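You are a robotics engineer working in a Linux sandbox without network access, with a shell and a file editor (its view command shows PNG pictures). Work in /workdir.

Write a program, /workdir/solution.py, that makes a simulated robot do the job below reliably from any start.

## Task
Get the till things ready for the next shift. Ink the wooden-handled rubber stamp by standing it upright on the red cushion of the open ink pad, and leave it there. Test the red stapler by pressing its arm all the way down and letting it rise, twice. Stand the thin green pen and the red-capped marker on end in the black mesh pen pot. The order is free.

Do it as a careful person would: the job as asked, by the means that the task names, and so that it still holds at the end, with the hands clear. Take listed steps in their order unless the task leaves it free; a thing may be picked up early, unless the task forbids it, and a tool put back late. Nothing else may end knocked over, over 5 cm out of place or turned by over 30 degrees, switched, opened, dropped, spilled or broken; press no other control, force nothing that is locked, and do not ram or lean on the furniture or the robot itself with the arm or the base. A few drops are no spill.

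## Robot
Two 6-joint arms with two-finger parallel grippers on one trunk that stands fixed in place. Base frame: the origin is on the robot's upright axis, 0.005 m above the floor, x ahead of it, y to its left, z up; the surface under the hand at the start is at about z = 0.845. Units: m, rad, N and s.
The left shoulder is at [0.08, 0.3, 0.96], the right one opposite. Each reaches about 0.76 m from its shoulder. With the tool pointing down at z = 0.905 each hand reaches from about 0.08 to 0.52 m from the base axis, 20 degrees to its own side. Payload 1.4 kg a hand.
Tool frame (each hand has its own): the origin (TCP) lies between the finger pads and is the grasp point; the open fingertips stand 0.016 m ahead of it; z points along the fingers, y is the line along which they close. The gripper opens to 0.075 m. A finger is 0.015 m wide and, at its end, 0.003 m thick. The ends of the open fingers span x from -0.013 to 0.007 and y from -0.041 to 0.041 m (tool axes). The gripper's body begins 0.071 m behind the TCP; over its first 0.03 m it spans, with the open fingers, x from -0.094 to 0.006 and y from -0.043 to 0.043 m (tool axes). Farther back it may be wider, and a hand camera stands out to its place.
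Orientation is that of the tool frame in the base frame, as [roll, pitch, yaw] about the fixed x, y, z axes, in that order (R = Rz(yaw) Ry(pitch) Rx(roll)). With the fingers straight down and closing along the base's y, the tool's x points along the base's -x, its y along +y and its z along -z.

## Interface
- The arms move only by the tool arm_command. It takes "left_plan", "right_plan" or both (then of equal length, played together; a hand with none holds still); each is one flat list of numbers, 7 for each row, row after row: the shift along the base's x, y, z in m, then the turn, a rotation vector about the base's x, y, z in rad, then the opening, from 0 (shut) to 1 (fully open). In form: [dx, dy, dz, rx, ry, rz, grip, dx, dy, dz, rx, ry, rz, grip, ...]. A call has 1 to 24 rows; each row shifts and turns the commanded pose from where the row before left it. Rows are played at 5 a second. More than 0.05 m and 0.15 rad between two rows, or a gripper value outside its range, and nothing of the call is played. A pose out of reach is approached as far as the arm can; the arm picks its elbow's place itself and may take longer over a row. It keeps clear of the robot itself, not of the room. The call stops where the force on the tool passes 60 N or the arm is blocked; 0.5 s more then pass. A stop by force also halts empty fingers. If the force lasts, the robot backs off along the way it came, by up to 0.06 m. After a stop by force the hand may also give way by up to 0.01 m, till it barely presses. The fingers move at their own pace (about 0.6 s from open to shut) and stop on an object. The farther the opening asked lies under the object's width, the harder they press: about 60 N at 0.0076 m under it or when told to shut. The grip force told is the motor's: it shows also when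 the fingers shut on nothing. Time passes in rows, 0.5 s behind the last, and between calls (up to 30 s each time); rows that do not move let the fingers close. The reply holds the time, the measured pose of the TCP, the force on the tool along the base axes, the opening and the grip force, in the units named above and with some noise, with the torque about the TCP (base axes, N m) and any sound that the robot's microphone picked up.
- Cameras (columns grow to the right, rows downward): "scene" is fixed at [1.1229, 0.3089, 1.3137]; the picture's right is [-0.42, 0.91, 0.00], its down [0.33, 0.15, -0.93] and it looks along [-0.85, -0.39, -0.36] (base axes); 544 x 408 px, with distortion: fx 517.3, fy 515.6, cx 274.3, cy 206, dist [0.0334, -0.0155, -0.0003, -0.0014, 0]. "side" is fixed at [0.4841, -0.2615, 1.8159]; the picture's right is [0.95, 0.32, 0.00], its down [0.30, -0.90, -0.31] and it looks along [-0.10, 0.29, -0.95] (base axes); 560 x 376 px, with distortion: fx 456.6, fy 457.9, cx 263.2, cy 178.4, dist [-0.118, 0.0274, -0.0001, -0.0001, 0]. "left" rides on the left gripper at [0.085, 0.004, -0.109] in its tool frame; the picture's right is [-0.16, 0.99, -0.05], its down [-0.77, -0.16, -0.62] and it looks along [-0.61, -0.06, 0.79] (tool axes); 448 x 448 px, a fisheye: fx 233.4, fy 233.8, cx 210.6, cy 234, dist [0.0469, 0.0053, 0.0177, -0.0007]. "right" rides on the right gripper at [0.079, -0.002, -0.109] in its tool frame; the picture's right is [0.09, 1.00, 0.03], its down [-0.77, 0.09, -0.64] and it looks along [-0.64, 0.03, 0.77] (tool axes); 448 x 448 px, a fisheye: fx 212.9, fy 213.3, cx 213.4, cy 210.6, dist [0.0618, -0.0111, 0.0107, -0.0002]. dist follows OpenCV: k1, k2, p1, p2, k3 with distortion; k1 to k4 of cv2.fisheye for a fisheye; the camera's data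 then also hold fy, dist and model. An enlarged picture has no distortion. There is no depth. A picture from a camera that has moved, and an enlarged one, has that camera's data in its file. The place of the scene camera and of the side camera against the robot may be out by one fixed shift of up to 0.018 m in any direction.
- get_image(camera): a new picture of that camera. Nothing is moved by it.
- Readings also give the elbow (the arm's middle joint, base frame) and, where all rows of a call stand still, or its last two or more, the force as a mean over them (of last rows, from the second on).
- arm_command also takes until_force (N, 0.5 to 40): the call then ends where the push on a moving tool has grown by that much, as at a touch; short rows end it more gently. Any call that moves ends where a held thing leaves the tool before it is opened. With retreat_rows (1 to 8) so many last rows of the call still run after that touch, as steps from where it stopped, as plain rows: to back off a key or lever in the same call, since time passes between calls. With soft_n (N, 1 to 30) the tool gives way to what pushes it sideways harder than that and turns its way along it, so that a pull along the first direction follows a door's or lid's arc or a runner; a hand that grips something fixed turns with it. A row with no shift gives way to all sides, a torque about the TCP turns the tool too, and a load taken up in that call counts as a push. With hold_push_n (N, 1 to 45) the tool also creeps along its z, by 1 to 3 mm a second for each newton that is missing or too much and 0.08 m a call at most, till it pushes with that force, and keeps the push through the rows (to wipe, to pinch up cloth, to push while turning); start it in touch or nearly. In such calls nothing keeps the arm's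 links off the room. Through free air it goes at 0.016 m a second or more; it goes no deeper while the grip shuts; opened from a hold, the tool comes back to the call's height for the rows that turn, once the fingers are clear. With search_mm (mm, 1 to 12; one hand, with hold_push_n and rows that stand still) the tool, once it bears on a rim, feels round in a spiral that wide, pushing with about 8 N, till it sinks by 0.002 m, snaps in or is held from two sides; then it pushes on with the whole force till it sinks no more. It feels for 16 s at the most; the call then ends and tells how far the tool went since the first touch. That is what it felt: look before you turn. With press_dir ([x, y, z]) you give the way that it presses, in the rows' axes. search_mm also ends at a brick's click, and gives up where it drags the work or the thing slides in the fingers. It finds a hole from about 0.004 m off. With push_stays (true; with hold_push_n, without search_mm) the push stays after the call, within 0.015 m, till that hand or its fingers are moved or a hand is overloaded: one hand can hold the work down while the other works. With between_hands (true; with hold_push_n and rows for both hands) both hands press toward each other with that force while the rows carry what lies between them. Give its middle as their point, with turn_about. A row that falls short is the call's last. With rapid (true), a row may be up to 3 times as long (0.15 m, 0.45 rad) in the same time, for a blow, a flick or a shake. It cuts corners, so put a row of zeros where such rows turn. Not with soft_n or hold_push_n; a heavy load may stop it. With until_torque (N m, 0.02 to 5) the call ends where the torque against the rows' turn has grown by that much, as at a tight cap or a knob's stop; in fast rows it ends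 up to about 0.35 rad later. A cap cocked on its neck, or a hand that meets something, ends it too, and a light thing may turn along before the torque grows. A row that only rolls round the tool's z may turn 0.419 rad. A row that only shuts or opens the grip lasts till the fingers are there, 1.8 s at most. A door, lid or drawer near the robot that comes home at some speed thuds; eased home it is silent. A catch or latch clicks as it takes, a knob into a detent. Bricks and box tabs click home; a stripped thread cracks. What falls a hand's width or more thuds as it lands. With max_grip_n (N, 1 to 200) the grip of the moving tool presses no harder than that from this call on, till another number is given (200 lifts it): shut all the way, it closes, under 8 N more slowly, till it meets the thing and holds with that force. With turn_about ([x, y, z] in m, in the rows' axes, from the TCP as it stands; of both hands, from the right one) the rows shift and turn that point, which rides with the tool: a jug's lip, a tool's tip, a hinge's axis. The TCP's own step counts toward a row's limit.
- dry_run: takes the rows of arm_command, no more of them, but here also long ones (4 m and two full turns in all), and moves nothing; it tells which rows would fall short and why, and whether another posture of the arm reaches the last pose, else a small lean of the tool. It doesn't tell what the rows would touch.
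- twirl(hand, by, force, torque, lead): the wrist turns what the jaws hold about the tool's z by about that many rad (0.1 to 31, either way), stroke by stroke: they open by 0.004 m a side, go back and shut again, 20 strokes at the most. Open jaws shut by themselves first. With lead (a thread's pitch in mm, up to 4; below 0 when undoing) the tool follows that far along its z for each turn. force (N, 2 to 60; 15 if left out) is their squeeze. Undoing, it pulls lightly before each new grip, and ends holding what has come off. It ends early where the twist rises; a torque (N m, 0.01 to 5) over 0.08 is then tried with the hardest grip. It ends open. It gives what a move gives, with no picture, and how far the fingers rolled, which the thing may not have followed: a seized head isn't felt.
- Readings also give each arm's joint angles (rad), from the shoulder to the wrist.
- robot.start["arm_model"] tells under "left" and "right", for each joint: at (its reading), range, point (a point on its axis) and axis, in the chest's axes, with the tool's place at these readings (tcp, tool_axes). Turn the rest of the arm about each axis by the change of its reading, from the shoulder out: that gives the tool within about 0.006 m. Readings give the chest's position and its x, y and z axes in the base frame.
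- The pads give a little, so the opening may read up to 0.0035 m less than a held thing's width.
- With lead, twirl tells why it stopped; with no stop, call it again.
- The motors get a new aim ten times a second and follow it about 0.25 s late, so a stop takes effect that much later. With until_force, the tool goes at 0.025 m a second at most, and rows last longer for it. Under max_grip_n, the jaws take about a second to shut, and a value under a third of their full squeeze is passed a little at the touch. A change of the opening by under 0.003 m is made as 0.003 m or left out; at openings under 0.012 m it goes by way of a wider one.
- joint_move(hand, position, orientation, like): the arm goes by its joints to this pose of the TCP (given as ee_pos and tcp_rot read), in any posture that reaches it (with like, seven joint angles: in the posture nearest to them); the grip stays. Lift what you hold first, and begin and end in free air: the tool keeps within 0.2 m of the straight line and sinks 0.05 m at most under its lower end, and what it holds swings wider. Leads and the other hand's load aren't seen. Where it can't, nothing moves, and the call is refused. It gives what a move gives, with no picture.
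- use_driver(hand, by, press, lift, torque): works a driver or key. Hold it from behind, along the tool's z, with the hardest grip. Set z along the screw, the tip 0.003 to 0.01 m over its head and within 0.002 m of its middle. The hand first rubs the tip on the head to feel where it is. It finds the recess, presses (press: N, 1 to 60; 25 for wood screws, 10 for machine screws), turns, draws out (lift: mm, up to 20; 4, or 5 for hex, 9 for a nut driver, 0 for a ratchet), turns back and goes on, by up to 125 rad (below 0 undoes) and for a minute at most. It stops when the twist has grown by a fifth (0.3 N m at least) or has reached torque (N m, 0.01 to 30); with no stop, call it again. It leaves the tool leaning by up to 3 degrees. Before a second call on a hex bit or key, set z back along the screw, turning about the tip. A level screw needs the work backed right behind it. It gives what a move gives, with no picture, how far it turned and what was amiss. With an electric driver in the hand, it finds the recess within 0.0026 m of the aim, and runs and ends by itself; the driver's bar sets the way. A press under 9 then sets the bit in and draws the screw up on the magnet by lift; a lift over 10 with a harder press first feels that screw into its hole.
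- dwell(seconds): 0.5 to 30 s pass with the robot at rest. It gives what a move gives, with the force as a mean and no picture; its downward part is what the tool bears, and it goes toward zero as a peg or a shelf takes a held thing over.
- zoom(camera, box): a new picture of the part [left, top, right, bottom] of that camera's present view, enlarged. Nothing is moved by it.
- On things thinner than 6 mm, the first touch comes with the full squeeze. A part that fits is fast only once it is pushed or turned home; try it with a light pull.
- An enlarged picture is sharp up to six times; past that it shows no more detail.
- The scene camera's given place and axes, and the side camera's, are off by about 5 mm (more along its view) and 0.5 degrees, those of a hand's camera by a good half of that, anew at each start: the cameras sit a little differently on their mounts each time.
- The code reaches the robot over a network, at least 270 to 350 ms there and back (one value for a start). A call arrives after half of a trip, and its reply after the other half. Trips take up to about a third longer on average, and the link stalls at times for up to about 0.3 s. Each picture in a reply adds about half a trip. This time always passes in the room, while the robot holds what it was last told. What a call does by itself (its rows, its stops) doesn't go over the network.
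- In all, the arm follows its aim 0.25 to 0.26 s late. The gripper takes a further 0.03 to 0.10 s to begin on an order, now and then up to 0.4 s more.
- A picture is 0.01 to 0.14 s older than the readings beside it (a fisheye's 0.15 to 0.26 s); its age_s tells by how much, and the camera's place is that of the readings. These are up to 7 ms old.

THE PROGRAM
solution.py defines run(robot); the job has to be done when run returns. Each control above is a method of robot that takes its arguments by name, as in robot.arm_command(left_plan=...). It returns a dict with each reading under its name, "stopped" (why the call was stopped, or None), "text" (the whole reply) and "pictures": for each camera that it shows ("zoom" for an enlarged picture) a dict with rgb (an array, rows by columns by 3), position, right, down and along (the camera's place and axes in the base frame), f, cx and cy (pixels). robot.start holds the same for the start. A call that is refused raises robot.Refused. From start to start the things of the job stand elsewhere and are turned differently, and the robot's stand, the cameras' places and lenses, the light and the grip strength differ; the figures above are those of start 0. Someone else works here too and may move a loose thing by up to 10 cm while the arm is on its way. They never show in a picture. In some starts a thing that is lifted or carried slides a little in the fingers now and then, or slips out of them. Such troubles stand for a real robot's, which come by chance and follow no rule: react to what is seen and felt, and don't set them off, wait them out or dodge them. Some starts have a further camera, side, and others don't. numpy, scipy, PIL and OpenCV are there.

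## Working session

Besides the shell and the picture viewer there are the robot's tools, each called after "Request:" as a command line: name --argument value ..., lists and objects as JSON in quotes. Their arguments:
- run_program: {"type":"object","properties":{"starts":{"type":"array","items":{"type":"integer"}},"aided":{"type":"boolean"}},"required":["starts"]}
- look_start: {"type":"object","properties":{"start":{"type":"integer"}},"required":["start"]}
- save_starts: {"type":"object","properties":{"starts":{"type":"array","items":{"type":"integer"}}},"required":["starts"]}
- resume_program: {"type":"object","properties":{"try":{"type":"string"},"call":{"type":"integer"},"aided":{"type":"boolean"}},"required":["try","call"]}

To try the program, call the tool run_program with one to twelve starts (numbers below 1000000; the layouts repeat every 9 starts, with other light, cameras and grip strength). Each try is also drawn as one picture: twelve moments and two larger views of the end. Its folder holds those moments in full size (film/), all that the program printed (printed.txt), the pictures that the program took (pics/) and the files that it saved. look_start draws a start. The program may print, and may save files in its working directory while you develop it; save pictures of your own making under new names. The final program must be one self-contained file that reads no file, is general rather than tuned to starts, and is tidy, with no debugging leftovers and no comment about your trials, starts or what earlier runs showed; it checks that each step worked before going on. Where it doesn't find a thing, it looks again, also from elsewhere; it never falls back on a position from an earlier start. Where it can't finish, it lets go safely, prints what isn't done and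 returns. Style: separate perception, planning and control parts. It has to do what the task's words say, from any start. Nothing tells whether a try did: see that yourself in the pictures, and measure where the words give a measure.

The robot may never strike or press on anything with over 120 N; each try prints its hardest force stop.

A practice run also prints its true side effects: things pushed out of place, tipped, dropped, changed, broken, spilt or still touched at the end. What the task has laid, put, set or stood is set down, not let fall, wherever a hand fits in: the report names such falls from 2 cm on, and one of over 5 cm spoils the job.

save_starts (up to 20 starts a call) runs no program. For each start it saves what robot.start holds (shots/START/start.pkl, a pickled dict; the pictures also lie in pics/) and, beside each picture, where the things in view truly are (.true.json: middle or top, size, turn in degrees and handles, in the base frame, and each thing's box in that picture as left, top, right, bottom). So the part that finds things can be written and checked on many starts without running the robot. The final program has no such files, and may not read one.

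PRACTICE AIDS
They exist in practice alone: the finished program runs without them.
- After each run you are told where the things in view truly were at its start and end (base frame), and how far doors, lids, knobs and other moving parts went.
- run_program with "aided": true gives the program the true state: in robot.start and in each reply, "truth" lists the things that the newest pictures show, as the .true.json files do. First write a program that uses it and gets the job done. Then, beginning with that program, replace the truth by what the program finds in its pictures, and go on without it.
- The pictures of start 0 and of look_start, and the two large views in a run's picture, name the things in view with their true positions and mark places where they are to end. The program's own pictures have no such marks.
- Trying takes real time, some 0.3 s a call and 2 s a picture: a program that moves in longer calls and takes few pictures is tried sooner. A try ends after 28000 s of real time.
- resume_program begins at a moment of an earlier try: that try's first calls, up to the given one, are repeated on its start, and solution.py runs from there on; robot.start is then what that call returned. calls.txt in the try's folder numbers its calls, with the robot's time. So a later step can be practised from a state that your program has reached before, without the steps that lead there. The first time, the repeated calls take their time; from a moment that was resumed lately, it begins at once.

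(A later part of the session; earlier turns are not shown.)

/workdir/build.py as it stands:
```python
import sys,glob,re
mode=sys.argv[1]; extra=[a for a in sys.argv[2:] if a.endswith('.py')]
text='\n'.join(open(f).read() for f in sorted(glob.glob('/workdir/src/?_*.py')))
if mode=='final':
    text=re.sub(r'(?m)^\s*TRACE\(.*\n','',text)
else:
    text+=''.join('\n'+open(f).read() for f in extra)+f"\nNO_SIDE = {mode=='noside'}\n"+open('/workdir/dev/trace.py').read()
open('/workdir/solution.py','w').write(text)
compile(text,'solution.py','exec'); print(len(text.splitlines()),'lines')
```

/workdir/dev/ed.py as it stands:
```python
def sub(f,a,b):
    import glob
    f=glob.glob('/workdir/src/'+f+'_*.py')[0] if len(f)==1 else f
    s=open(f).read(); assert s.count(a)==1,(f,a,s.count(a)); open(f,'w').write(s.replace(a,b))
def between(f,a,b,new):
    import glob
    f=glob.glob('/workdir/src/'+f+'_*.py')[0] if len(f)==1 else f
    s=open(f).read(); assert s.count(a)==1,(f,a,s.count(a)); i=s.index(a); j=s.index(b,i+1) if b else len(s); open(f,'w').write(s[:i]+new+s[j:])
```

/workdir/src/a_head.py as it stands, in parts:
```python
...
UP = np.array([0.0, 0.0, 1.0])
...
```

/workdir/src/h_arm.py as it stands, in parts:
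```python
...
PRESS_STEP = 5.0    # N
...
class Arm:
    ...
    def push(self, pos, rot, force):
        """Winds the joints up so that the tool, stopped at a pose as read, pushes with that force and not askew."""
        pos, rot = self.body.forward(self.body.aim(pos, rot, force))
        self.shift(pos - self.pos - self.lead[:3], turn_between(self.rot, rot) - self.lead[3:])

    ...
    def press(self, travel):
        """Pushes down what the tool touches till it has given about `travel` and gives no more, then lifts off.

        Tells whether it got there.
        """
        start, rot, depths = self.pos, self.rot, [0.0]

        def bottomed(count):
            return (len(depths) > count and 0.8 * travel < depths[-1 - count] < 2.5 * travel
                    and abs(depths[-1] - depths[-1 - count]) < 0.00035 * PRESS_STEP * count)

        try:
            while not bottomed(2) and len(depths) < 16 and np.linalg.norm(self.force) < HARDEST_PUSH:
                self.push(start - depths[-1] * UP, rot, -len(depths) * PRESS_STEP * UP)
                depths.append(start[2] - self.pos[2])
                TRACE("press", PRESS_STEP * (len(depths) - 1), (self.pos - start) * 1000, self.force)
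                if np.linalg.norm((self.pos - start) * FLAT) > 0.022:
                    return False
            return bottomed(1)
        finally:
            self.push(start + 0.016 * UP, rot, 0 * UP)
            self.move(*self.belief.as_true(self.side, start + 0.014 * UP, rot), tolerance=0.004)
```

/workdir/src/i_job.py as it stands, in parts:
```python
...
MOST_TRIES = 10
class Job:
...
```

Request:
run_program --starts '[39,40,41,42,43,44,45,46,47]' --aided true

```text
start 39: the program ran to its end; ended at 623 s after 370 calls; force stops 0; side effects: none; picture: runs/019_start39/film.png
truly, at the start (base frame, m): rubber stamp middle [0.643, 0.101, 0.88], turned -75.0 degrees; ink pad top [0.608, 0.235, 0.855], turned -106.0 degrees; pen middle [0.517, -0.031, 0.846], turned -89.0 degrees; pen pot middle [0.662, -0.148, 0.888], turned -101.0 degrees; stapler arm middle [0.484, 0.075, 0.885], turned to -0.0 degrees (shut 0.0, open 9.0); marker pen middle [0.527, -0.142, 0.85], turned -17.0 degrees; stapled receipt bundle middle [0.506, -0.436, 0.857], turned -73.0 degrees; clear plastic box middle [0.529, -0.499, 0.882], turned -70.0 degrees; front blue clip middle [0.424, -0.538, 0.896], turned to 160.0 degrees (shut 0.0, open 160.0); ink pad middle [0.643, 0.225, 0.849], turned -106.0 degrees; stapler middle [0.483, 0.074, 0.859], turned 18.0 degrees; back blue clip middle [0.634, -0.461, 0.896], turned to 160.0 degrees (shut 0.0, open 160.0); binder clip middle [0.761, 0.059, 0.849], turned -61.0 degrees
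truly, at the end (base frame, m): rubber stamp middle [0.604, 0.237, 0.894], turned -109.0 degrees; ink pad top [0.609, 0.235, 0.855], turned -106.0 degrees; pen middle [0.679, -0.149, 0.908], turned -3.0 degrees; pen pot middle [0.663, -0.147, 0.888], turned -101.0 degrees; stapler arm middle [0.484, 0.075, 0.885], turned to -0.0 degrees (shut 0.0, open 9.0); marker pen middle [0.663, -0.148, 0.906], turned 178.0 degrees; stapled receipt bundle middle [0.506, -0.436, 0.857], turned -73.0 degrees; front blue clip middle [0.424, -0.538, 0.896], turned to 160.0 degrees (shut 0.0, open 160.0); clear plastic box middle [0.529, -0.499, 0.882], turned -70.0 degrees; back blue clip middle [0.634, -0.461, 0.896], turned to 160.0 degrees (shut 0.0, open 160.0); ink pad middle [0.643, 0.225, 0.849], turned -106.0 degrees; stapler middle [0.483, 0.075, 0.859], turned 18.0 degrees
truly, parts that move: stapler arm turns from 0 (shut) to 9 (open) degrees: -0 at the start, -0 to 9 on the way, -0 at the end; front blue clip turns from 0 (shut) to 160 (open) degrees: 160 at the start, 160 to 160 on the way, 160 at the end; back blue clip turns from 0 (shut) to 160 (open) degrees: 160 at the start, 160 to 160 on the way, 160 at the end; printer feed button slides from 0 (shut) to 3 (open) mm: -0 at the start, -0 to -0 on the way, -0 at the end; left bar cupboard door turns from 0 (shut) to 108 (open) degrees: 0 at the start, 0 to 0 on the way, 0 at the end
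[117] Setback in standing the pen in the pot: the pen is no longer where it was
[370] All done.
[370] cpu 153 calls 370 robot time 622.7

start 40: the program ran to its end; ended at 477 s after 295 calls; force stops 0; side effects: none; picture: runs/019_start40/film.png
truly, at the start (base frame, m): rubber stamp middle [0.594, -0.117, 0.889], turned -110.0 degrees; ink pad top [0.529, 0.058, 0.864], turned -81.0 degrees; pen middle [0.445, -0.161, 0.855], turned -85.0 degrees; pen pot middle [0.595, -0.313, 0.9], turned -86.0 degrees; stapler arm middle [0.463, -0.038, 0.888], turned to -0.0 degrees (shut 0.0, open 9.0); marker pen middle [0.424, -0.303, 0.859], turned 5.0 degrees; stapler middle [0.461, -0.038, 0.865], turned -22.0 degrees; ink pad middle [0.565, 0.063, 0.858], turned -81.0 degrees; stapled receipt bundle middle [0.443, -0.6, 0.865], turned -129.0 degrees; clear plastic box middle [0.403, -0.654, 0.891], turned -126.0 degrees; voucher card middle [0.734, -0.197, 0.85], turned -109.0 degrees; back blue clip middle [0.494, -0.719, 0.905], turned to 160.0 degrees (shut 0.0, open 160.0); place mat middle [0.804, 0.44, 0.851], its own corners [[0.67, 0.681, 0.852], [0.637, 0.24, 0.852], [0.932, 0.206, 0.852], [0.965, 0.647, 0.854]], 100% lying open; binder clip middle [0.804, -0.113, 0.858], turned -110.0 degrees
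truly, at the end (base frame, m): rubber stamp middle [0.531, 0.06, 0.903], turned -81.0 degrees; ink pad top [0.529, 0.058, 0.864], turned -81.0 degrees; pen middle [0.602, -0.316, 0.914], turned -2.0 degrees; pen pot middle [0.596, -0.313, 0.9], turned -87.0 degrees; stapler arm middle [0.462, -0.038, 0.888], turned to -0.0 degrees (shut 0.0, open 9.0); marker pen middle [0.597, -0.289, 0.923], turned 13.0 degrees; front blue clip middle [0.312, -0.589, 0.905], turned to 160.0 degrees (shut 0.0, open 160.0); stapled receipt bundle middle [0.443, -0.6, 0.865], turned -129.0 degrees; stapler middle [0.461, -0.038, 0.865], turned -22.0 degrees; clear plastic box middle [0.403, -0.654, 0.891], turned -126.0 degrees; ink pad middle [0.565, 0.063, 0.858], turned -81.0 degrees; voucher card middle [0.734, -0.197, 0.85], turned -109.0 degrees
truly, parts that move: stapler arm turns from 0 (shut) to 9 (open) degrees: -0 at the start, -0 to 9 on the way, -0 at the end; back blue clip turns from 0 (shut) to 160 (open) degrees: 160 at the start, 160 to 160 on the way, 160 at the end; front blue clip turns from 0 (shut) to 160 (open) degrees: 160 at the start, 160 to 160 on the way, 160 at the end; printer feed button slides from 0 (shut) to 3 (open) mm: -0 at the start, -0 to -0 on the way, -0 at the end; left bar cupboard door turns from 0 (shut) to 108 (open) degrees: 0 at the start, 0 to 0 on the way, 0 at the end
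[295] All done.
[295] cpu 226 calls 295 robot time 476.8

start 41: the program ran to its end; ended at 536 s after 325 calls; force stops 0; side effects: none; picture: runs/019_start41/film.png
truly, at the start (base frame, m): rubber stamp middle [0.545, 0.019, 0.888], turned -92.0 degrees; ink pad top [0.512, 0.196, 0.863], turned -91.0 degrees; pen middle [0.421, -0.075, 0.854], turned -104.0 degrees; pen pot middle [0.577, -0.184, 0.9], turned -102.0 degrees; stapler arm middle [0.41, 0.113, 0.888], turned to -0.0 degrees (shut 0.0, open 9.0); marker pen middle [0.42, -0.181, 0.858], turned 1.0 degrees; front blue clip middle [0.385, -0.416, 0.904], turned to 160.0 degrees (shut 0.0, open 160.0); ink pad middle [0.548, 0.195, 0.857], turned -91.0 degrees; stapled receipt bundle middle [0.503, -0.474, 0.864], turned -150.0 degrees; stapler middle [0.409, 0.114, 0.864], turned -44.0 degrees; clear plastic box middle [0.446, -0.51, 0.89], turned -147.0 degrees; back blue clip middle [0.507, -0.604, 0.904], turned to 160.0 degrees (shut 0.0, open 160.0); voucher card middle [0.681, -0.148, 0.849], turned -54.0 degrees; binder clip middle [0.731, 0.042, 0.858], turned -65.0 degrees; place mat middle [0.709, 0.582, 0.851], its own corners [[0.551, 0.807, 0.851], [0.566, 0.365, 0.852], [0.862, 0.363, 0.851], [0.847, 0.805, 0.853]], 100% lying open
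truly, at the end (base frame, m): rubber stamp middle [0.513, 0.196, 0.902], turned -92.0 degrees; ink pad top [0.512, 0.196, 0.863], turned -91.0 degrees; pen middle [0.596, -0.178, 0.922], turned 20.0 degrees; pen pot middle [0.577, -0.184, 0.9], turned -102.0 degrees; stapler arm middle [0.41, 0.113, 0.888], turned to -0.0 degrees (shut 0.0, open 9.0); marker pen middle [0.567, -0.166, 0.921], turned -5.0 degrees; front blue clip middle [0.385, -0.416, 0.904], turned to 160.0 degrees (shut 0.0, open 160.0); clear plastic box middle [0.446, -0.51, 0.89], turned -147.0 degrees; stapled receipt bundle middle [0.503, -0.474, 0.864], turned -150.0 degrees; ink pad middle [0.548, 0.195, 0.857], turned -91.0 degrees; stapler middle [0.409, 0.114, 0.864], turned -44.0 degrees; back blue clip middle [0.507, -0.604, 0.904], turned to 160.0 degrees (shut 0.0, open 160.0); voucher card middle [0.681, -0.148, 0.849], turned -54.0 degrees
truly, parts that move: stapler arm turns from 0 (shut) to 9 (open) degrees: -0 at the start, -0 to 9 on the way, -0 at the end; front blue clip turns from 0 (shut) to 160 (open) degrees: 160 at the start, 160 to 160 on the way, 160 at the end; back blue clip turns from 0 (shut) to 160 (open) degrees: 160 at the start, 160 to 160 on the way, 160 at the end; printer feed button slides from 0 (shut) to 3 (open) mm: -0 at the start, -0 to -0 on the way, -0 at the end
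[111] Setback in standing the pen in the pot: the pen is no longer where it was
[325] All done.
[325] cpu 148 calls 325 robot time 536.0

start 42: the program ran to its end; ended at 584 s after 359 calls; force stops 0; side effects: none; picture: runs/019_start42/film.png
truly, at the start (base frame, m): rubber stamp middle [0.677, 0.038, 0.882], turned -76.0 degrees; ink pad top [0.577, 0.198, 0.857], turned -105.0 degrees; pen middle [0.51, -0.029, 0.848], turned -106.0 degrees; pen pot middle [0.673, -0.171, 0.894], turned -80.0 degrees; stapler arm middle [0.504, 0.09, 0.886], turned to -0.0 degrees (shut 0.0, open 9.0); marker pen middle [0.515, -0.161, 0.852], turned 4.0 degrees; stapled receipt bundle middle [0.532, -0.454, 0.858], turned -91.0 degrees; front blue clip middle [0.422, -0.525, 0.898], turned to 160.0 degrees (shut 0.0, open 160.0); ink pad middle [0.612, 0.189, 0.851], turned -105.0 degrees; stapler middle [0.502, 0.09, 0.86], turned -1.0 degrees; clear plastic box middle [0.534, -0.521, 0.884], turned -88.0 degrees; back blue clip middle [0.645, -0.516, 0.898], turned to 160.0 degrees (shut 0.0, open 160.0)
truly, at the end (base frame, m): rubber stamp middle [0.579, 0.201, 0.896], turned -107.0 degrees; ink pad top [0.577, 0.198, 0.857], turned -105.0 degrees; pen middle [0.695, -0.168, 0.916], turned 9.0 degrees; pen pot middle [0.673, -0.171, 0.894], turned -80.0 degrees; stapler arm middle [0.504, 0.09, 0.886], turned to -0.0 degrees (shut 0.0, open 9.0); marker pen middle [0.682, -0.187, 0.917], turned 7.0 degrees; front blue clip middle [0.422, -0.525, 0.898], turned to 160.0 degrees (shut 0.0, open 160.0); stapled receipt bundle middle [0.532, -0.454, 0.858], turned -91.0 degrees; clear plastic box middle [0.534, -0.521, 0.884], turned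 -88.0 degrees; ink pad middle [0.612, 0.189, 0.851], turned -105.0 degrees; stapler middle [0.502, 0.09, 0.86], turned -1.0 degrees; back blue clip middle [0.645, -0.516, 0.898], turned to 160.0 degrees (shut 0.0, open 160.0)
truly, parts that move: stapler arm turns from 0 (shut) to 9 (open) degrees: -0 at the start, -0 to 9 on the way, -0 at the end; front blue clip turns from 0 (shut) to 160 (open) degrees: 160 at the start, 160 to 160 on the way, 160 at the end; back blue clip turns from 0 (shut) to 160 (open) degrees: 160 at the start, 160 to 160 on the way, 160 at the end; printer feed button slides from 0 (shut) to 3 (open) mm: -0 at the start, -0 to -0 on the way, -0 at the end; left bar cupboard door turns from 0 (shut) to 108 (open) degrees: 0 at the start, 0 to 0 on the way, 0 at the end
[359] All done.
[359] cpu 145 calls 359 robot time 584.1

start 43: the program ran to its end; ended at 540 s after 327 calls; force stops 0; side effects: none; picture: runs/019_start43/film.png
truly, at the start (base frame, m): rubber stamp middle [0.665, 0.028, 0.899], turned -105.0 degrees; ink pad top [0.569, 0.185, 0.874], turned -72.0 degrees; pen middle [0.519, -0.059, 0.865], turned -92.0 degrees; pen pot middle [0.665, -0.194, 0.908], turned -81.0 degrees; stapler arm middle [0.473, 0.056, 0.9], turned to -0.0 degrees (shut 0.0, open 9.0); marker pen middle [0.526, -0.182, 0.869], turned -5.0 degrees; ink pad middle [0.604, 0.196, 0.868], turned -72.0 degrees; front blue clip middle [0.524, -0.507, 0.915], turned to 160.0 degrees (shut 0.0, open 160.0); stapler middle [0.472, 0.055, 0.875], turned 62.0 degrees; stapled receipt bundle middle [0.652, -0.479, 0.875], turned -112.0 degrees; clear plastic box middle [0.629, -0.543, 0.901], turned -109.0 degrees; back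 blue clip middle [0.735, -0.579, 0.915], turned to 160.0 degrees (shut 0.0, open 160.0)
truly, at the end (base frame, m): rubber stamp middle [0.57, 0.186, 0.913], turned -72.0 degrees; ink pad top [0.569, 0.185, 0.874], turned -72.0 degrees; pen middle [0.671, -0.194, 0.922], turned 10.0 degrees; pen pot middle [0.666, -0.194, 0.908], turned -81.0 degrees; stapler arm middle [0.465, 0.063, 0.9], turned to -0.0 degrees (shut 0.0, open 9.0); marker pen middle [0.677, -0.216, 0.93], turned 90.0 degrees; front blue clip middle [0.524, -0.507, 0.915], turned to 160.0 degrees (shut 0.0, open 160.0); ink pad middle [0.604, 0.196, 0.868], turned -72.0 degrees; stapler middle [0.464, 0.062, 0.875], turned 56.0 degrees; stapled receipt bundle middle [0.652, -0.479, 0.875], turned -112.0 degrees; clear plastic box middle [0.629, -0.543, 0.901], turned -109.0 degrees
truly, parts that move: stapler arm turns from 0 (shut) to 9 (open) degrees: -0 at the start, -0 to 9 on the way, -0 at the end; front blue clip turns from 0 (shut) to 160 (open) degrees: 160 at the start, 160 to 160 on the way, 160 at the end; back blue clip turns from 0 (shut) to 160 (open) degrees: 160 at the start, 160 to 160 on the way, 160 at the end; printer feed button slides from 0 (shut) to 3 (open) mm: -0 at the start, -0 to -0 on the way, -0 at the end; left bar cupboard door turns from 0 (shut) to 108 (open) degrees: 0 at the start, 0 to 0 on the way, 0 at the end
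[192] Setback in standing the marker in the pot: the marker is no longer where it was
[327] All done.
[327] cpu 247 calls 327 robot time 539.6

start 44: the program ran to its end; ended at 583 s after 345 calls; force stops 0; side effects: none; picture: runs/019_start44/film.png
truly, at the start (base frame, m): rubber stamp middle [0.596, -0.013, 0.887], turned -101.0 degrees; ink pad top [0.551, 0.132, 0.862], turned -78.0 degrees; pen middle [0.449, -0.062, 0.853], turned -106.0 degrees; pen pot middle [0.586, -0.205, 0.899], turned -100.0 degrees; stapler arm middle [0.41, 0.058, 0.887], turned to -0.0 degrees (shut 0.0, open 9.0); marker pen middle [0.442, -0.191, 0.858], turned 1.0 degrees; stapled receipt bundle middle [0.418, -0.497, 0.864], turned -54.0 degrees; back blue clip middle [0.547, -0.48, 0.903], turned to 160.0 degrees (shut 0.0, open 160.0); stapler middle [0.409, 0.057, 0.864], turned 37.0 degrees; ink pad middle [0.586, 0.139, 0.856], turned -78.0 degrees; clear plastic box middle [0.46, -0.55, 0.889], turned -51.0 degrees; front blue clip middle [0.372, -0.62, 0.903], turned to 160.0 degrees (shut 0.0, open 160.0); voucher card middle [0.72, -0.17, 0.849], turned -80.0 degrees
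truly, at the end (base frame, m): rubber stamp middle [0.554, 0.132, 0.901], turned -77.0 degrees; ink pad top [0.551, 0.132, 0.862], turned -78.0 degrees; pen middle [0.58, -0.207, 0.914], turned -168.0 degrees; pen pot middle [0.586, -0.205, 0.899], turned -100.0 degrees; stapler arm middle [0.41, 0.058, 0.887], turned to -0.0 degrees (shut 0.0, open 9.0); marker pen middle [0.59, -0.226, 0.923], turned -17.0 degrees; stapled receipt bundle middle [0.418, -0.497, 0.864], turned -54.0 degrees; back blue clip middle [0.547, -0.48, 0.903], turned to 160.0 degrees (shut 0.0, open 160.0); clear plastic box middle [0.46, -0.55, 0.889], turned -51.0 degrees; stapler middle [0.409, 0.057, 0.864], turned 37.0 degrees; front blue clip middle [0.372, -0.62, 0.903], turned to 160.0 degrees (shut 0.0, open 160.0); ink pad middle [0.586, 0.139, 0.856], turned -78.0 degrees
truly, parts that move: stapler arm turns from 0 (shut) to 9 (open) degrees: -0 at the start, -0 to 9 on the way, -0 at the end; back blue clip turns from 0 (shut) to 160 (open) degrees: 160 at the start, 160 to 160 on the way, 160 at the end; front blue clip turns from 0 (shut) to 160 (open) degrees: 160 at the start, 160 to 160 on the way, 160 at the end; printer feed button slides from 0 (shut) to 3 (open) mm: -0 at the start, -0 to -0 on the way, -0 at the end; left bar cupboard door turns from 0 (shut) to 108 (open) degrees: 0 at the start, 0 to 0 on the way, 0 at the end
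[345] All done.
[345] cpu 168 calls 345 robot time 582.8

start 45: the program ran to its end; ended at 496 s after 302 calls; force stops 0; side effects: none; picture: runs/019_start45/film.png
truly, at the start (base frame, m): rubber stamp middle [0.62, 0.058, 0.884], turned -76.0 degrees; ink pad top [0.53, 0.216, 0.859], turned -105.0 degrees; pen middle [0.455, -0.028, 0.85], turned -82.0 degrees; pen pot middle [0.613, -0.167, 0.894], turned -99.0 degrees; stapler arm middle [0.42, 0.125, 0.889], turned to -0.0 degrees (shut 0.0, open 9.0); marker pen middle [0.447, -0.15, 0.854], turned -22.0 degrees; front blue clip middle [0.378, -0.41, 0.9], turned to 160.0 degrees (shut 0.0, open 160.0); ink pad middle [0.565, 0.207, 0.853], turned -105.0 degrees; stapler middle [0.419, 0.125, 0.862], turned -21.0 degrees; stapled receipt bundle middle [0.505, -0.442, 0.86], turned -138.0 degrees; clear plastic box middle [0.457, -0.489, 0.886], turned -135.0 degrees; back blue clip middle [0.536, -0.568, 0.9], turned to 160.0 degrees (shut 0.0, open 160.0); binder clip middle [0.735, 0.024, 0.86], turned -10.0 degrees
truly, at the end (base frame, m): rubber stamp middle [0.534, 0.217, 0.898], turned -105.0 degrees; ink pad top [0.53, 0.216, 0.859], turned -105.0 degrees; pen middle [0.637, -0.173, 0.916], turned -1.0 degrees; pen pot middle [0.614, -0.167, 0.894], turned -99.0 degrees; stapler arm middle [0.42, 0.125, 0.889], turned to -0.0 degrees (shut 0.0, open 9.0); marker pen middle [0.615, -0.173, 0.911], turned 107.0 degrees; front blue clip middle [0.378, -0.41, 0.9], turned to 160.0 degrees (shut 0.0, open 160.0); clear plastic box middle [0.457, -0.489, 0.886], turned -135.0 degrees; stapled receipt bundle middle [0.505, -0.442, 0.86], turned -138.0 degrees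; ink pad middle [0.565, 0.207, 0.853], turned -105.0 degrees; stapler middle [0.419, 0.125, 0.862], turned -21.0 degrees; back blue clip middle [0.536, -0.568, 0.9], turned to 160.0 degrees (shut 0.0, open 160.0)
truly, parts that move: stapler arm turns from 0 (shut) to 9 (open) degrees: -0 at the start, -0 to 9 on the way, -0 at the end; front blue clip turns from 0 (shut) to 160 (open) degrees: 160 at the start, 160 to 160 on the way, 160 at the end; back blue clip turns from 0 (shut) to 160 (open) degrees: 160 at the start, 160 to 160 on the way, 160 at the end; printer feed button slides from 0 (shut) to 3 (open) mm: -0 at the start, -0 to -0 on the way, -0 at the end; left bar cupboard door turns from 0 (shut) to 108 (open) degrees: 0 at the start, 0 to 0 on the way, 0 at the end
[302] All done.
[302] cpu 158 calls 302 robot time 495.4

start 46: the program ran to its end; ended at 583 s after 327 calls; force stops 0; side effects: none; picture: runs/019_start46/film.png
truly, at the start (base frame, m): rubber stamp middle [0.652, 0.029, 0.893], turned -93.0 degrees; ink pad top [0.572, 0.156, 0.868], turned -70.0 degrees; pen middle [0.52, -0.081, 0.859], turned -97.0 degrees; pen pot middle [0.681, -0.198, 0.904], turned -97.0 degrees; stapler arm middle [0.455, 0.0, 0.896], turned to -0.0 degrees (shut 0.0, open 9.0); marker pen middle [0.501, -0.207, 0.863], turned 24.0 degrees; front blue clip middle [0.507, -0.502, 0.909], turned to 160.0 degrees (shut 0.0, open 160.0); ink pad middle [0.606, 0.168, 0.862], turned -70.0 degrees; stapled receipt bundle middle [0.633, -0.466, 0.869], turned -107.0 degrees; stapler middle [0.454, -0.002, 0.87], turned 65.0 degrees; clear plastic box middle [0.615, -0.53, 0.895], turned -104.0 degrees; back blue clip middle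 [0.723, -0.558, 0.909], turned to 160.0 degrees (shut 0.0, open 160.0); place mat middle [0.727, 0.596, 0.855], its own corners [[0.547, 0.805, 0.856], [0.606, 0.366, 0.857], [0.901, 0.394, 0.856], [0.842, 0.832, 0.858]], 100% lying open
truly, at the end (base frame, m): rubber stamp middle [0.577, 0.155, 0.907], turned -70.0 degrees; ink pad top [0.572, 0.156, 0.868], turned -70.0 degrees; pen middle [0.703, -0.201, 0.928], turned -9.0 degrees; pen pot middle [0.681, -0.198, 0.904], turned -97.0 degrees; stapler arm middle [0.455, 0.0, 0.896], turned to -0.0 degrees (shut 0.0, open 9.0); marker pen middle [0.687, -0.219, 0.928], turned -9.0 degrees; front blue clip middle [0.507, -0.502, 0.909], turned to 160.0 degrees (shut 0.0, open 160.0); ink pad middle [0.606, 0.168, 0.862], turned -70.0 degrees; stapled receipt bundle middle [0.633, -0.466, 0.869], turned -107.0 degrees; clear plastic box middle [0.615, -0.53, 0.895], turned -104.0 degrees; stapler middle [0.454, -0.002, 0.87], turned 64.0 degrees
truly, parts that move: stapler arm turns from 0 (shut) to 9 (open) degrees: -0 at the start, -0 to 9 on the way, -0 at the end; front blue clip turns from 0 (shut) to 160 (open) degrees: 160 at the start, 160 to 160 on the way, 160 at the end; back blue clip turns from 0 (shut) to 160 (open) degrees: 160 at the start, 160 to 160 on the way, 160 at the end; printer feed button slides from 0 (shut) to 3 (open) mm: -0 at the start, -0 to -0 on the way, -0 at the end; left bar cupboard door turns from 0 (shut) to 108 (open) degrees: 0 at the start, 0 to 0 on the way, 0 at the end
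[117] Setback in standing the pen in the pot: the pen is no longer where it was
[327] All done.
[327] cpu 281 calls 327 robot time 583.1

start 47: the program ran to its end; ended at 457 s after 269 calls; force stops 0; side effects: none; picture: runs/019_start47/film.png
truly, at the start (base frame, m): rubber stamp middle [0.653, 0.047, 0.879], turned -83.0 degrees; ink pad top [0.556, 0.188, 0.854], turned -79.0 degrees; pen middle [0.53, -0.048, 0.845], turned -88.0 degrees; pen pot middle [0.671, -0.162, 0.889], turned -70.0 degrees; stapler arm middle [0.456, 0.092, 0.883], turned to -0.0 degrees (shut 0.0, open 9.0); marker pen middle [0.514, -0.182, 0.849], turned 12.0 degrees; front blue clip middle [0.453, -0.479, 0.895], turned to 160.0 degrees (shut 0.0, open 160.0); ink pad middle [0.591, 0.195, 0.848], turned -79.0 degrees; stapler middle [0.455, 0.092, 0.857], turned -8.0 degrees; stapled receipt bundle middle [0.584, -0.467, 0.856], turned -119.0 degrees; clear plastic box middle [0.554, -0.527, 0.881], turned -116.0 degrees; back blue clip middle [0.655, -0.575, 0.895], turned to 160.0 degrees (shut 0.0, open 160.0)
truly, at the end (base frame, m): rubber stamp middle [0.56, 0.19, 0.894], turned -80.0 degrees; ink pad top [0.556, 0.188, 0.855], turned -79.0 degrees; pen middle [0.676, -0.154, 0.903], turned 6.0 degrees; pen pot middle [0.671, -0.162, 0.889], turned -70.0 degrees; stapler arm middle [0.456, 0.092, 0.883], turned to -0.0 degrees (shut 0.0, open 9.0); marker pen middle [0.683, -0.17, 0.908], turned 25.0 degrees; front blue clip middle [0.453, -0.479, 0.895], turned to 160.0 degrees (shut 0.0, open 160.0); ink pad middle [0.591, 0.195, 0.849], turned -79.0 degrees; stapled receipt bundle middle [0.584, -0.467, 0.856], turned -119.0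 degrees; stapler middle [0.455, 0.092, 0.857], turned -8.0 degrees; clear plastic box middle [0.554, -0.527, 0.881], turned -116.0 degrees; back blue clip middle [0.655, -0.575, 0.895], turned to 160.0 degrees (shut 0.0, open 160.0)
truly, parts that move: stapler arm turns from 0 (shut) to 9 (open) degrees: -0 at the start, -0 to 9 on the way, -0 at the end; front blue clip turns from 0 (shut) to 160 (open) degrees: 160 at the start, 160 to 160 on the way, 160 at the end; back blue clip turns from 0 (shut) to 160 (open) degrees: 160 at the start, 160 to 160 on the way, 160 at the end; printer feed button slides from 0 (shut) to 3 (open) mm: -0 at the start, -0 to -0 on the way, -0 at the end; left bar cupboard door turns from 0 (shut) to 108 (open) degrees: 0 at the start, 0 to 0 on the way, 0 at the end
[186] Setback in standing the marker in the pot: the marker is no longer where it was
[269] All done.
[269] cpu 163 calls 269 robot time 457.3
```

```bash
cd /workdir && grep -E "^\[" runs/019_start43/trace.txt | grep -v confirm | sed -n 1,60p | cut -c1-150; cat dev/calls.py; cat dev/brief.sh
```

```text
[2 t4] path right 0.8678 0 2
[3 t6] path left 0.8661 0 2
[7 t9] path left 0.4142 0 2
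[8 t43] path right 0.4211 0 2
[9 t45] plan stapler 0.1715 left [-0.048  0.003  0.069] 0.165 None
[9 t45] path left 1.5069 0 2
[12 t49] recheck stapler 0.0014
[13 t54] path left 0.2932 0 2
[16 t56] recheck stapler 0.0006
[19 t59] recheck stapler 0.0003
[20 t62] step 13.7928 9.7928 8.9 [ 0.428 -1.204  0.   ] [6.1, -3.1, 1.9]
[20 t62] stapler touched 0.0049
[21 t63] press 5.0 [-2.9  3.8 -5.3] [-3.2, 1.9, 0.6]
[22 t65] press 10.0 [-3.   4.3 -7.2] [7.0, -3.3, 10.6]
[23 t66] press 15.0 [-4.1  3.3 -9.8] [-4.9, 4.5, 10.2]
[24 t67] press 20.0 [ -4.8   3.1 -13.7] [-4.0, 2.7, 15.6]
[25 t69] press 25.0 [ -6.3   3.9 -19.6] [-0.8, 0.5, 21.7]
[26 t70] press 30.0 [ -7.8   4.  -27.6] [1.3, -1.1, 26.1]
[27 t72] press 35.0 [ -8.9   4.6 -33.3] [3.5, -1.8, 33.2]
[28 t73] press 40.0 [ -9.2   5.  -35.2] [-1.5, 0.2, 37.0]
[29 t74] press 45.0 [ -9.9   5.  -36.1] [-0.5, 0.1, 42.3]
[33 t80] recheck stapler 0.0066
[34 t83] step 22.4467 14.0 20.5 [-4.537  3.529  0.   ] [5.8, -3.3, 2.3]
[34 t83] stapler touched 0.0019
[35 t84] press 5.0 [-0.1  1.3 -2.1] [1.8, -1.1, 3.3]
[36 t85] press 10.0 [-0.7  1.1 -3.2] [4.8, -3.7, 10.0]
[37 t87] press 15.0 [-1.2  1.2 -6.3] [1.9, -1.0, 13.7]
[38 t88] press 20.0 [ -2.3   0.9 -11.2] [-3.4, 1.6, 16.3]
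[39 t89] press 25.0 [ -4.6   0.7 -17.9] [0.7, -0.4, 23.6]
[40 t91] press 30.0 [ -6.1   1.2 -27. ] [3.1, -0.3, 26.9]
[41 t92] press 35.0 [ -5.9   2.7 -31.3] [4.8, -3.0, 35.1]
[42 t93] press 40.0 [ -6.2   2.6 -32.5] [2.2, -0.9, 40.3]
[43 t95] press 45.0 [ -7.    2.6 -33.9] [-5.4, 1.6, 42.8]
[46 t99] recheck stapler 0.0088
[47 t103] path left 1.2198 0 2
[49 t107] path right 0.4154 0 2
[53 t110] path left 0.4511 0 2
[54 t118] path right 0.4271 0 2
[55 t120] plan stamp 0.9145 left [0.002 0.002 0.057] 0.8 None
[55 t120] path left 1.5152 0 2
[58 t124] recheck stamp 0.0016
[58 t124] path left 0.2341 0 2
[61 t128] recheck stamp 0.0006
[67 t134] recheck stamp 0.0006
[68 t137] step 26.6057 14.0 9.6 [0.991 1.521 0.   ] [11.7, -5.2, 0.7]
[69 t138] step 16.9413 12.9413 8.0 [1.319 0.921 0.   ] [-0.9, -0.7, 0.9]
[70 t139] step 8.8714 5.0 4.7 [-0.868  1.421  0.   ] [2.6, -1.9, 0.3]
[71 t140] step 4.1586 5.0 1.8 [0.497 0.121 0.   ] [3.2, -1.6, 1.9]
[72 t141] step 2.3425 5.0 4.3 [0.054 0.121 0.   ] [3.9, -1.4, 1.2]
[72 t141] down at grasp stamp -0.002
[74 t141] recheck stamp 0.0003
[75 t146] gripped stamp 0.0291
[75 t146] grasp [0.203 0.189 0.084] 46.9896 [-2.808  0.29  -1.339]
[79 t148] load stamp True 0.0291 [0.003 0.002 0.055]
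[79 t148] path left 2.905 0 2
[82 t153] recheck pad 0.0018
[84 t153] load stamp True 0.0291 [0.003 0.003 0.055]
[88 t161] step 21.3946 14.0 0.1 [ 0.719 -0.295  0.   ] [1.1, -0.1, 2.3]
[89 t162] step 21.1917 19.0 11.8 [-2.333  0.52   0.   ] [-1.6, 1.4, 0.6]
[90 t163] step 9.3357 5.3357 -3.8 [ 8.089 -0.61   0.   ] [0.9, -0.6, 1.9]
"""calls.py RUN first last thing: readings and the thing's true place call by call."""
import pickle,sys,numpy as np
L=pickle.load(open(sys.argv[1]+'/log.pkl','rb'))
for i in range(int(sys.argv[2]),min(int(sys.argv[3])+1,len(L))):
    n,kw,r=L[i]
    if n!='arm_command': continue
    s='left' if 'left_plan' in kw else 'right'; rows=np.array(kw[s+'_plan']).reshape(-1,7)
    tr=[(t['centre'],t['yaw']) for nm in sys.argv[4:] for t in r.get('truth') or [] if t['name']==nm]
    print(i,s[0],len(rows),(rows[:,:3].sum(0)*1000).round(0),'g',rows[-1,6].round(2),r[s+'_ee_pos'],'gap',r[s+'_finger_gap'],'gf',r[s+'_gripper_force'],'F',r[s+'_wrist_force'],tr,'STOP' if r['stopped'] else '',[l for l in r['text'].split('\n') if 'sound' in l or 'heard' in l or 'thud' in l])
#!/bin/bash
for d in "$@"; do echo "== $d"; grep -v "  fit\|guess\|confirm\|path\|step\|press \|recheck [a-z]* 0.00\|load [a-z]* True\|in pot\|\] grasp" $d/trace.txt | cut -c1-150; done
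```

View /workdir/runs/019_start43/film.png

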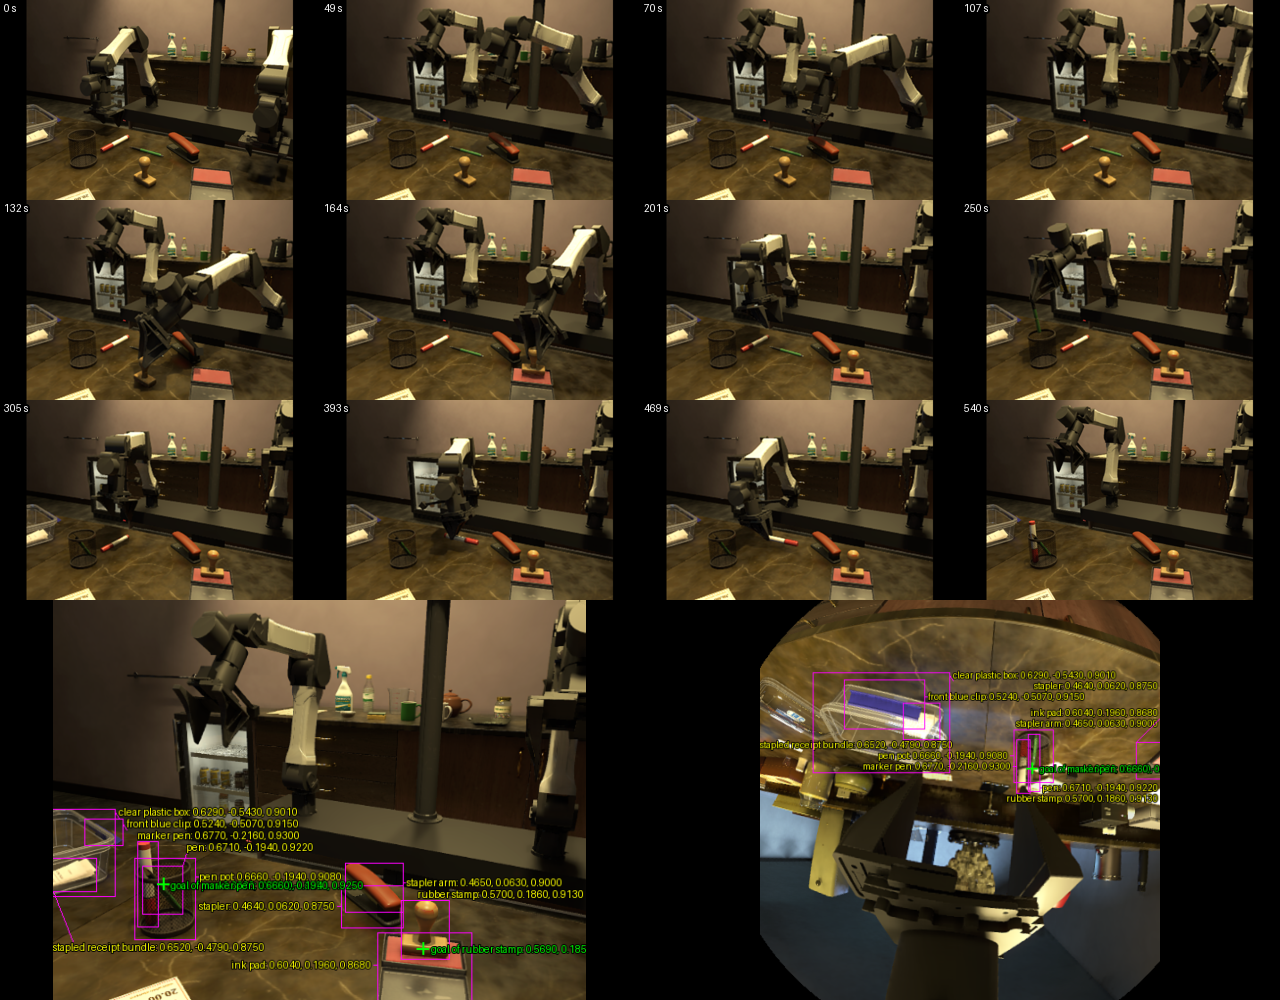

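```bash
cd /workdir && python dev/calls.py runs/019_start43 19 47 stapler | cut -c1-200; grep -h -A0 "recheck stapler" runs/01[459]_*/trace.txt | awk '{print $5}' | sort -n | tail -12 | tr '\n' ' '
```

```text
20 l 2 [  0.   0. -10.] g 0.0 [0.4488, 0.0159, 0.9384] gap 0.0 gf 29.1 F [6.1, -3.1, 1.9] [([0.472, 0.055, 0.875], 62.0)]  []
21 l 2 [ -6.   7. -19.] g 0.0 [0.4459, 0.0197, 0.9331] gap 0.0 gf 29.6 F [-3.2, 1.9, 0.6] [([0.472, 0.055, 0.875], 62.0)]  []
22 l 3 [ -7.   8. -23.] g 0.0 [0.4458, 0.0202, 0.9312] gap 0.0 gf 29.7 F [7.0, -3.3, 10.6] [([0.472, 0.055, 0.875], 62.0)]  []
23 l 2 [ -8.   8. -19.] g 0.0 [0.4447, 0.0192, 0.9286] gap 0.0 gf 29.3 F [-4.9, 4.5, 10.2] [([0.472, 0.055, 0.875], 62.0)]  []
24 l 2 [ -9.   9. -19.] g 0.0 [0.444, 0.019, 0.9247] gap 0.0 gf 29.6 F [-4.0, 2.7, 15.6] [([0.472, 0.055, 0.875], 62.0)]  []
25 l 2 [-10.   9. -19.] g 0.0 [0.4425, 0.0198, 0.9188] gap 0.0 gf 29.0 F [-0.8, 0.5, 21.7] [([0.472, 0.055, 0.875], 62.0)]  []
26 l 3 [-11.  10. -20.] g 0.0 [0.441, 0.0199, 0.9108] gap 0.0 gf 29.1 F [1.3, -1.1, 26.1] [([0.472, 0.055, 0.875], 62.0)]  []
27 l 3 [-13.  11. -21.] g 0.0 [0.4399, 0.0205, 0.9051] gap 0.0 gf 29.3 F [3.5, -1.8, 33.2] [([0.472, 0.055, 0.875], 62.0)]  ['heard: thud']
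28 l 3 [-13.  11. -17.] g 0.0 [0.4396, 0.0209, 0.9032] gap 0.0 gf 29.1 F [-1.5, 0.2, 37.0] [([0.472, 0.055, 0.875], 62.0)]  []
29 l 2 [-12.  11. -12.] g 0.0 [0.4389, 0.0209, 0.9023] gap 0.0 gf 29.7 F [-0.5, 0.1, 42.3] [([0.472, 0.055, 0.875], 62.0)]  []
30 l 19 [ 89. -85. 186.] g 0.0 [0.4489, 0.0167, 0.962] gap 0.0 gf 29.4 F [4.7, -1.5, 2.1] [([0.469, 0.059, 0.875], 60.0)]  []
31 l 1 [ -0.  -1. -10.] g 0.0 [0.4487, 0.0153, 0.9558] gap 0.0 gf 29.1 F [-1.7, 1.3, 0.8] [([0.469, 0.059, 0.875], 60.0)]  []
34 l 2 [ -3.   2. -14.] g 0.0 [0.445, 0.0161, 0.9353] gap 0.0 gf 29.6 F [5.8, -3.3, 2.3] [([0.469, 0.059, 0.875], 60.0)]  []
35 l 2 [ -6.   7. -19.] g 0.0 [0.4449, 0.0174, 0.9332] gap 0.0 gf 29.2 F [1.8, -1.1, 3.3] [([0.469, 0.059, 0.875], 60.0)]  []
36 l 2 [ -7.   8. -20.] g 0.0 [0.4443, 0.0172, 0.9321] gap 0.0 gf 29.8 F [4.8, -3.7, 10.0] [([0.469, 0.059, 0.875], 60.0)]  []
37 l 2 [ -8.   8. -18.] g 0.0 [0.4438, 0.0173, 0.929] gap 0.0 gf 29.4 F [1.9, -1.0, 13.7] [([0.469, 0.059, 0.875], 60.0)]  []
38 l 2 [ -9.   9. -19.] g 0.0 [0.4427, 0.017, 0.9241] gap 0.0 gf 29.5 F [-3.4, 1.6, 16.3] [([0.469, 0.059, 0.875], 60.0)]  []
39 l 3 [-10.   9. -20.] g 0.0 [0.4404, 0.0168, 0.9174] gap 0.0 gf 29.3 F [0.7, -0.4, 23.6] [([0.469, 0.059, 0.875], 60.0)]  []
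40 l 3 [-11.  10. -21.] g 0.0 [0.4389, 0.0173, 0.9083] gap 0.0 gf 30.1 F [3.1, -0.3, 26.9] [([0.469, 0.059, 0.875], 60.0)]  []
41 l 3 [-12.  11. -22.] g 0.0 [0.4391, 0.0188, 0.904] gap 0.0 gf 29.1 F [4.8, -3.0, 35.1] [([0.469, 0.059, 0.875], 60.0)]  ['heard: thud']
42 l 2 [-12.  11. -16.] g 0.0 [0.4388, 0.0187, 0.9028] gap 0.0 gf 29.4 F [2.2, -0.9, 40.3] [([0.469, 0.059, 0.875], 60.0)]  []
43 l 2 [-12.  11. -12.] g 0.0 [0.438, 0.0187, 0.9014] gap 0.0 gf 29.9 F [-5.4, 1.6, 42.8] [([0.469, 0.059, 0.875], 60.0)]  []
44 l 19 [ 86. -84. 182.] g 0.0 [0.444, 0.0176, 0.9506] gap 0.0 gf 29.7 F [-9.9, 5.8, -4.1] [([0.464, 0.062, 0.875], 56.0)]  []
47 l 4 [ 0.  0. 40.] g 0.0 [0.4461, 0.0165, 0.9953] gap 0.0 gf 29.1 F [-7.3, 4.8, -4.8] [([0.464, 0.062, 0.875], 56.0)]  []
0.002 0.0021 0.0022 0.0022 0.0027 0.0032 0.0033 0.0044 0.0047 0.0066 0.0088 0.0109 
```

```bash
cd /workdir/dev && cat > p.py <<'E'
from ed import *
sub('h','''        finally:
            self.push(start + 0.016 * UP, rot, 0 * UP)
''','''        finally:
            for step in range(len(depths) - 4, 0, -2):
                self.push(start - depths[step] * UP, rot, -step * PRESS_STEP * UP)
            self.push(start + 0.016 * UP, rot, 0 * UP)
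''')
E
python p.py; cd ..; cat > dev/only_stapler.py <<'E'
_init = Job.__init__
def _init2(self, robot):
    _init(self, robot)
    for n in ("stamp", "pen", "marker"): self.tries[n] = MOST_TRIES
Job.__init__ = _init2
E
python build.py dev dev/only_stapler.py; grep -l -E "recheck stapler 0.0(04|06|08|1)" runs/01[459]_*/trace.txt
```

```text
1956 lines
runs/019_start40/trace.txt
runs/019_start43/trace.txt
runs/019_start45/trace.txt
runs/019_start47/trace.txt
```

Request:
run_program --starts '[43,40,47]' --aided true

```text
start 43: the program ran to its end; ended at 132 s after 70 calls; force stops 0; side effects: none; picture: runs/020_start43/film.png
truly, at the start (base frame, m): rubber stamp middle [0.665, 0.028, 0.899], turned -105.0 degrees; ink pad top [0.569, 0.185, 0.874], turned -72.0 degrees; pen middle [0.519, -0.059, 0.865], turned -92.0 degrees; pen pot middle [0.665, -0.194, 0.908], turned -81.0 degrees; stapler arm middle [0.473, 0.056, 0.9], turned to -0.0 degrees (shut 0.0, open 9.0); marker pen middle [0.526, -0.182, 0.869], turned -5.0 degrees; ink pad middle [0.604, 0.196, 0.868], turned -72.0 degrees; front blue clip middle [0.524, -0.507, 0.915], turned to 160.0 degrees (shut 0.0, open 160.0); stapler middle [0.472, 0.055, 0.875], turned 62.0 degrees; stapled receipt bundle middle [0.652, -0.479, 0.875], turned -112.0 degrees; clear plastic box middle [0.629, -0.543, 0.901], turned -109.0 degrees; back blue clip middle [0.735, -0.579, 0.915], turned to 160.0 degrees (shut 0.0, open 160.0)
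truly, at the end (base frame, m): rubber stamp middle [0.665, 0.028, 0.899], turned -105.0 degrees; ink pad top [0.569, 0.185, 0.874], turned -72.0 degrees; pen middle [0.519, -0.059, 0.865], turned -92.0 degrees; pen pot middle [0.665, -0.194, 0.908], turned -81.0 degrees; stapler arm middle [0.473, 0.056, 0.9], turned to -0.0 degrees (shut 0.0, open 9.0); marker pen middle [0.526, -0.182, 0.869], turned -5.0 degrees; front blue clip middle [0.524, -0.507, 0.915], turned to 160.0 degrees (shut 0.0, open 160.0); ink pad middle [0.604, 0.196, 0.868], turned -72.0 degrees; stapler middle [0.472, 0.055, 0.875], turned 62.0 degrees; stapled receipt bundle middle [0.652, -0.479, 0.875], turned -112.0 degrees; clear plastic box middle [0.629, -0.543, 0.901], turned -109.0 degrees
truly, parts that move: stapler arm turns from 0 (shut) to 9 (open) degrees: -0 at the start, -0 to 9 on the way, -0 at the end; front blue clip turns from 0 (shut) to 160 (open) degrees: 160 at the start, 160 to 160 on the way, 160 at the end; back blue clip turns from 0 (shut) to 160 (open) degrees: 160 at the start, 160 to 160 on the way, 160 at the end
[70] Not done: standing the stamp on the ink pad; standing the pen in the pot; standing the marker in the pot.
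[70] cpu 40 calls 70 robot time 131.8

start 40: the program ran to its end; ended at 130 s after 72 calls; force stops 0; side effects: none; picture: runs/020_start40/film.png
truly, at the start (base frame, m): rubber stamp middle [0.594, -0.117, 0.889], turned -110.0 degrees; ink pad top [0.529, 0.058, 0.864], turned -81.0 degrees; pen middle [0.445, -0.161, 0.855], turned -85.0 degrees; pen pot middle [0.595, -0.313, 0.9], turned -86.0 degrees; stapler arm middle [0.463, -0.038, 0.888], turned to -0.0 degrees (shut 0.0, open 9.0); marker pen middle [0.424, -0.303, 0.859], turned 5.0 degrees; stapler middle [0.461, -0.038, 0.865], turned -22.0 degrees; ink pad middle [0.565, 0.063, 0.858], turned -81.0 degrees; stapled receipt bundle middle [0.443, -0.6, 0.865], turned -129.0 degrees; clear plastic box middle [0.403, -0.654, 0.891], turned -126.0 degrees; voucher card middle [0.734, -0.197, 0.85], turned -109.0 degrees; back blue clip middle [0.494, -0.719, 0.905], turned to 160.0 degrees (shut 0.0, open 160.0); place mat middle [0.804, 0.44, 0.851], its own corners [[0.67, 0.681, 0.852], [0.637, 0.24, 0.852], [0.932, 0.206, 0.852], [0.965, 0.647, 0.854]], 100% lying open; binder clip middle [0.804, -0.113, 0.858], turned -110.0 degrees
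truly, at the end (base frame, m): rubber stamp middle [0.594, -0.117, 0.889], turned -110.0 degrees; ink pad top [0.529, 0.058, 0.864], turned -81.0 degrees; pen middle [0.445, -0.161, 0.855], turned -85.0 degrees; pen pot middle [0.595, -0.313, 0.9], turned -86.0 degrees; stapler arm middle [0.463, -0.038, 0.888], turned to -0.0 degrees (shut 0.0, open 9.0); marker pen middle [0.424, -0.303, 0.859], turned 5.0 degrees; front blue clip middle [0.312, -0.589, 0.905], turned to 160.0 degrees (shut 0.0, open 160.0); stapled receipt bundle middle [0.443, -0.6, 0.865], turned -129.0 degrees; stapler middle [0.461, -0.038, 0.865], turned -22.0 degrees; clear plastic box middle [0.403, -0.654, 0.891], turned -126.0 degrees; ink pad middle [0.565, 0.063, 0.858], turned -81.0 degrees; voucher card middle [0.734, -0.197, 0.85], turned -109.0 degrees; back blue clip middle [0.494, -0.719, 0.905], turned to 160.0 degrees (shut 0.0, open 160.0)
truly, parts that move: stapler arm turns from 0 (shut) to 9 (open) degrees: -0 at the start, -0 to 9 on the way, -0 at the end; back blue clip turns from 0 (shut) to 160 (open) degrees: 160 at the start, 160 to 160 on the way, 160 at the end; front blue clip turns from 0 (shut) to 160 (open) degrees: 160 at the start, 160 to 160 on the way, 160 at the end
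[72] Not done: standing the stamp on the ink pad; standing the pen in the pot; standing the marker in the pot.
[72] cpu 151 calls 72 robot time 130.0

start 47: the program ran to its end; ended at 130 s after 72 calls; force stops 0; side effects: none; picture: runs/020_start47/film.png
truly, at the start (base frame, m): rubber stamp middle [0.653, 0.047, 0.879], turned -83.0 degrees; ink pad top [0.556, 0.188, 0.854], turned -79.0 degrees; pen middle [0.53, -0.048, 0.845], turned -88.0 degrees; pen pot middle [0.671, -0.162, 0.889], turned -70.0 degrees; stapler arm middle [0.456, 0.092, 0.883], turned to -0.0 degrees (shut 0.0, open 9.0); marker pen middle [0.514, -0.182, 0.849], turned 12.0 degrees; front blue clip middle [0.453, -0.479, 0.895], turned to 160.0 degrees (shut 0.0, open 160.0); ink pad middle [0.591, 0.195, 0.848], turned -79.0 degrees; stapler middle [0.455, 0.092, 0.857], turned -8.0 degrees; stapled receipt bundle middle [0.584, -0.467, 0.856], turned -119.0 degrees; clear plastic box middle [0.554, -0.527, 0.881], turned -116.0 degrees; back blue clip middle [0.655, -0.575, 0.895], turned to 160.0 degrees (shut 0.0, open 160.0)
truly, at the end (base frame, m): rubber stamp middle [0.653, 0.047, 0.879], turned -83.0 degrees; ink pad top [0.556, 0.188, 0.854], turned -79.0 degrees; pen middle [0.53, -0.048, 0.845], turned -88.0 degrees; pen pot middle [0.671, -0.162, 0.889], turned -70.0 degrees; stapler arm middle [0.456, 0.092, 0.883], turned to -0.0 degrees (shut 0.0, open 9.0); marker pen middle [0.514, -0.182, 0.849], turned 12.0 degrees; front blue clip middle [0.453, -0.479, 0.895], turned to 160.0 degrees (shut 0.0, open 160.0); ink pad middle [0.591, 0.195, 0.848], turned -79.0 degrees; stapled receipt bundle middle [0.584, -0.467, 0.856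], turned -119.0 degrees; stapler middle [0.455, 0.092, 0.857], turned -8.0 degrees; clear plastic box middle [0.554, -0.527, 0.881], turned -116.0 degrees; back blue clip middle [0.655, -0.575, 0.895], turned to 160.0 degrees (shut 0.0, open 160.0)
truly, parts that move: stapler arm turns from 0 (shut) to 9 (open) degrees: -0 at the start, -0 to 9 on the way, -0 at the end; front blue clip turns from 0 (shut) to 160 (open) degrees: 160 at the start, 160 to 160 on the way, 160 at the end; back blue clip turns from 0 (shut) to 160 (open) degrees: 160 at the start, 160 to 160 on the way, 160 at the end
[72] Not done: standing the stamp on the ink pad; standing the pen in the pot; standing the marker in the pot.
[72] cpu 40 calls 72 robot time 129.5
```

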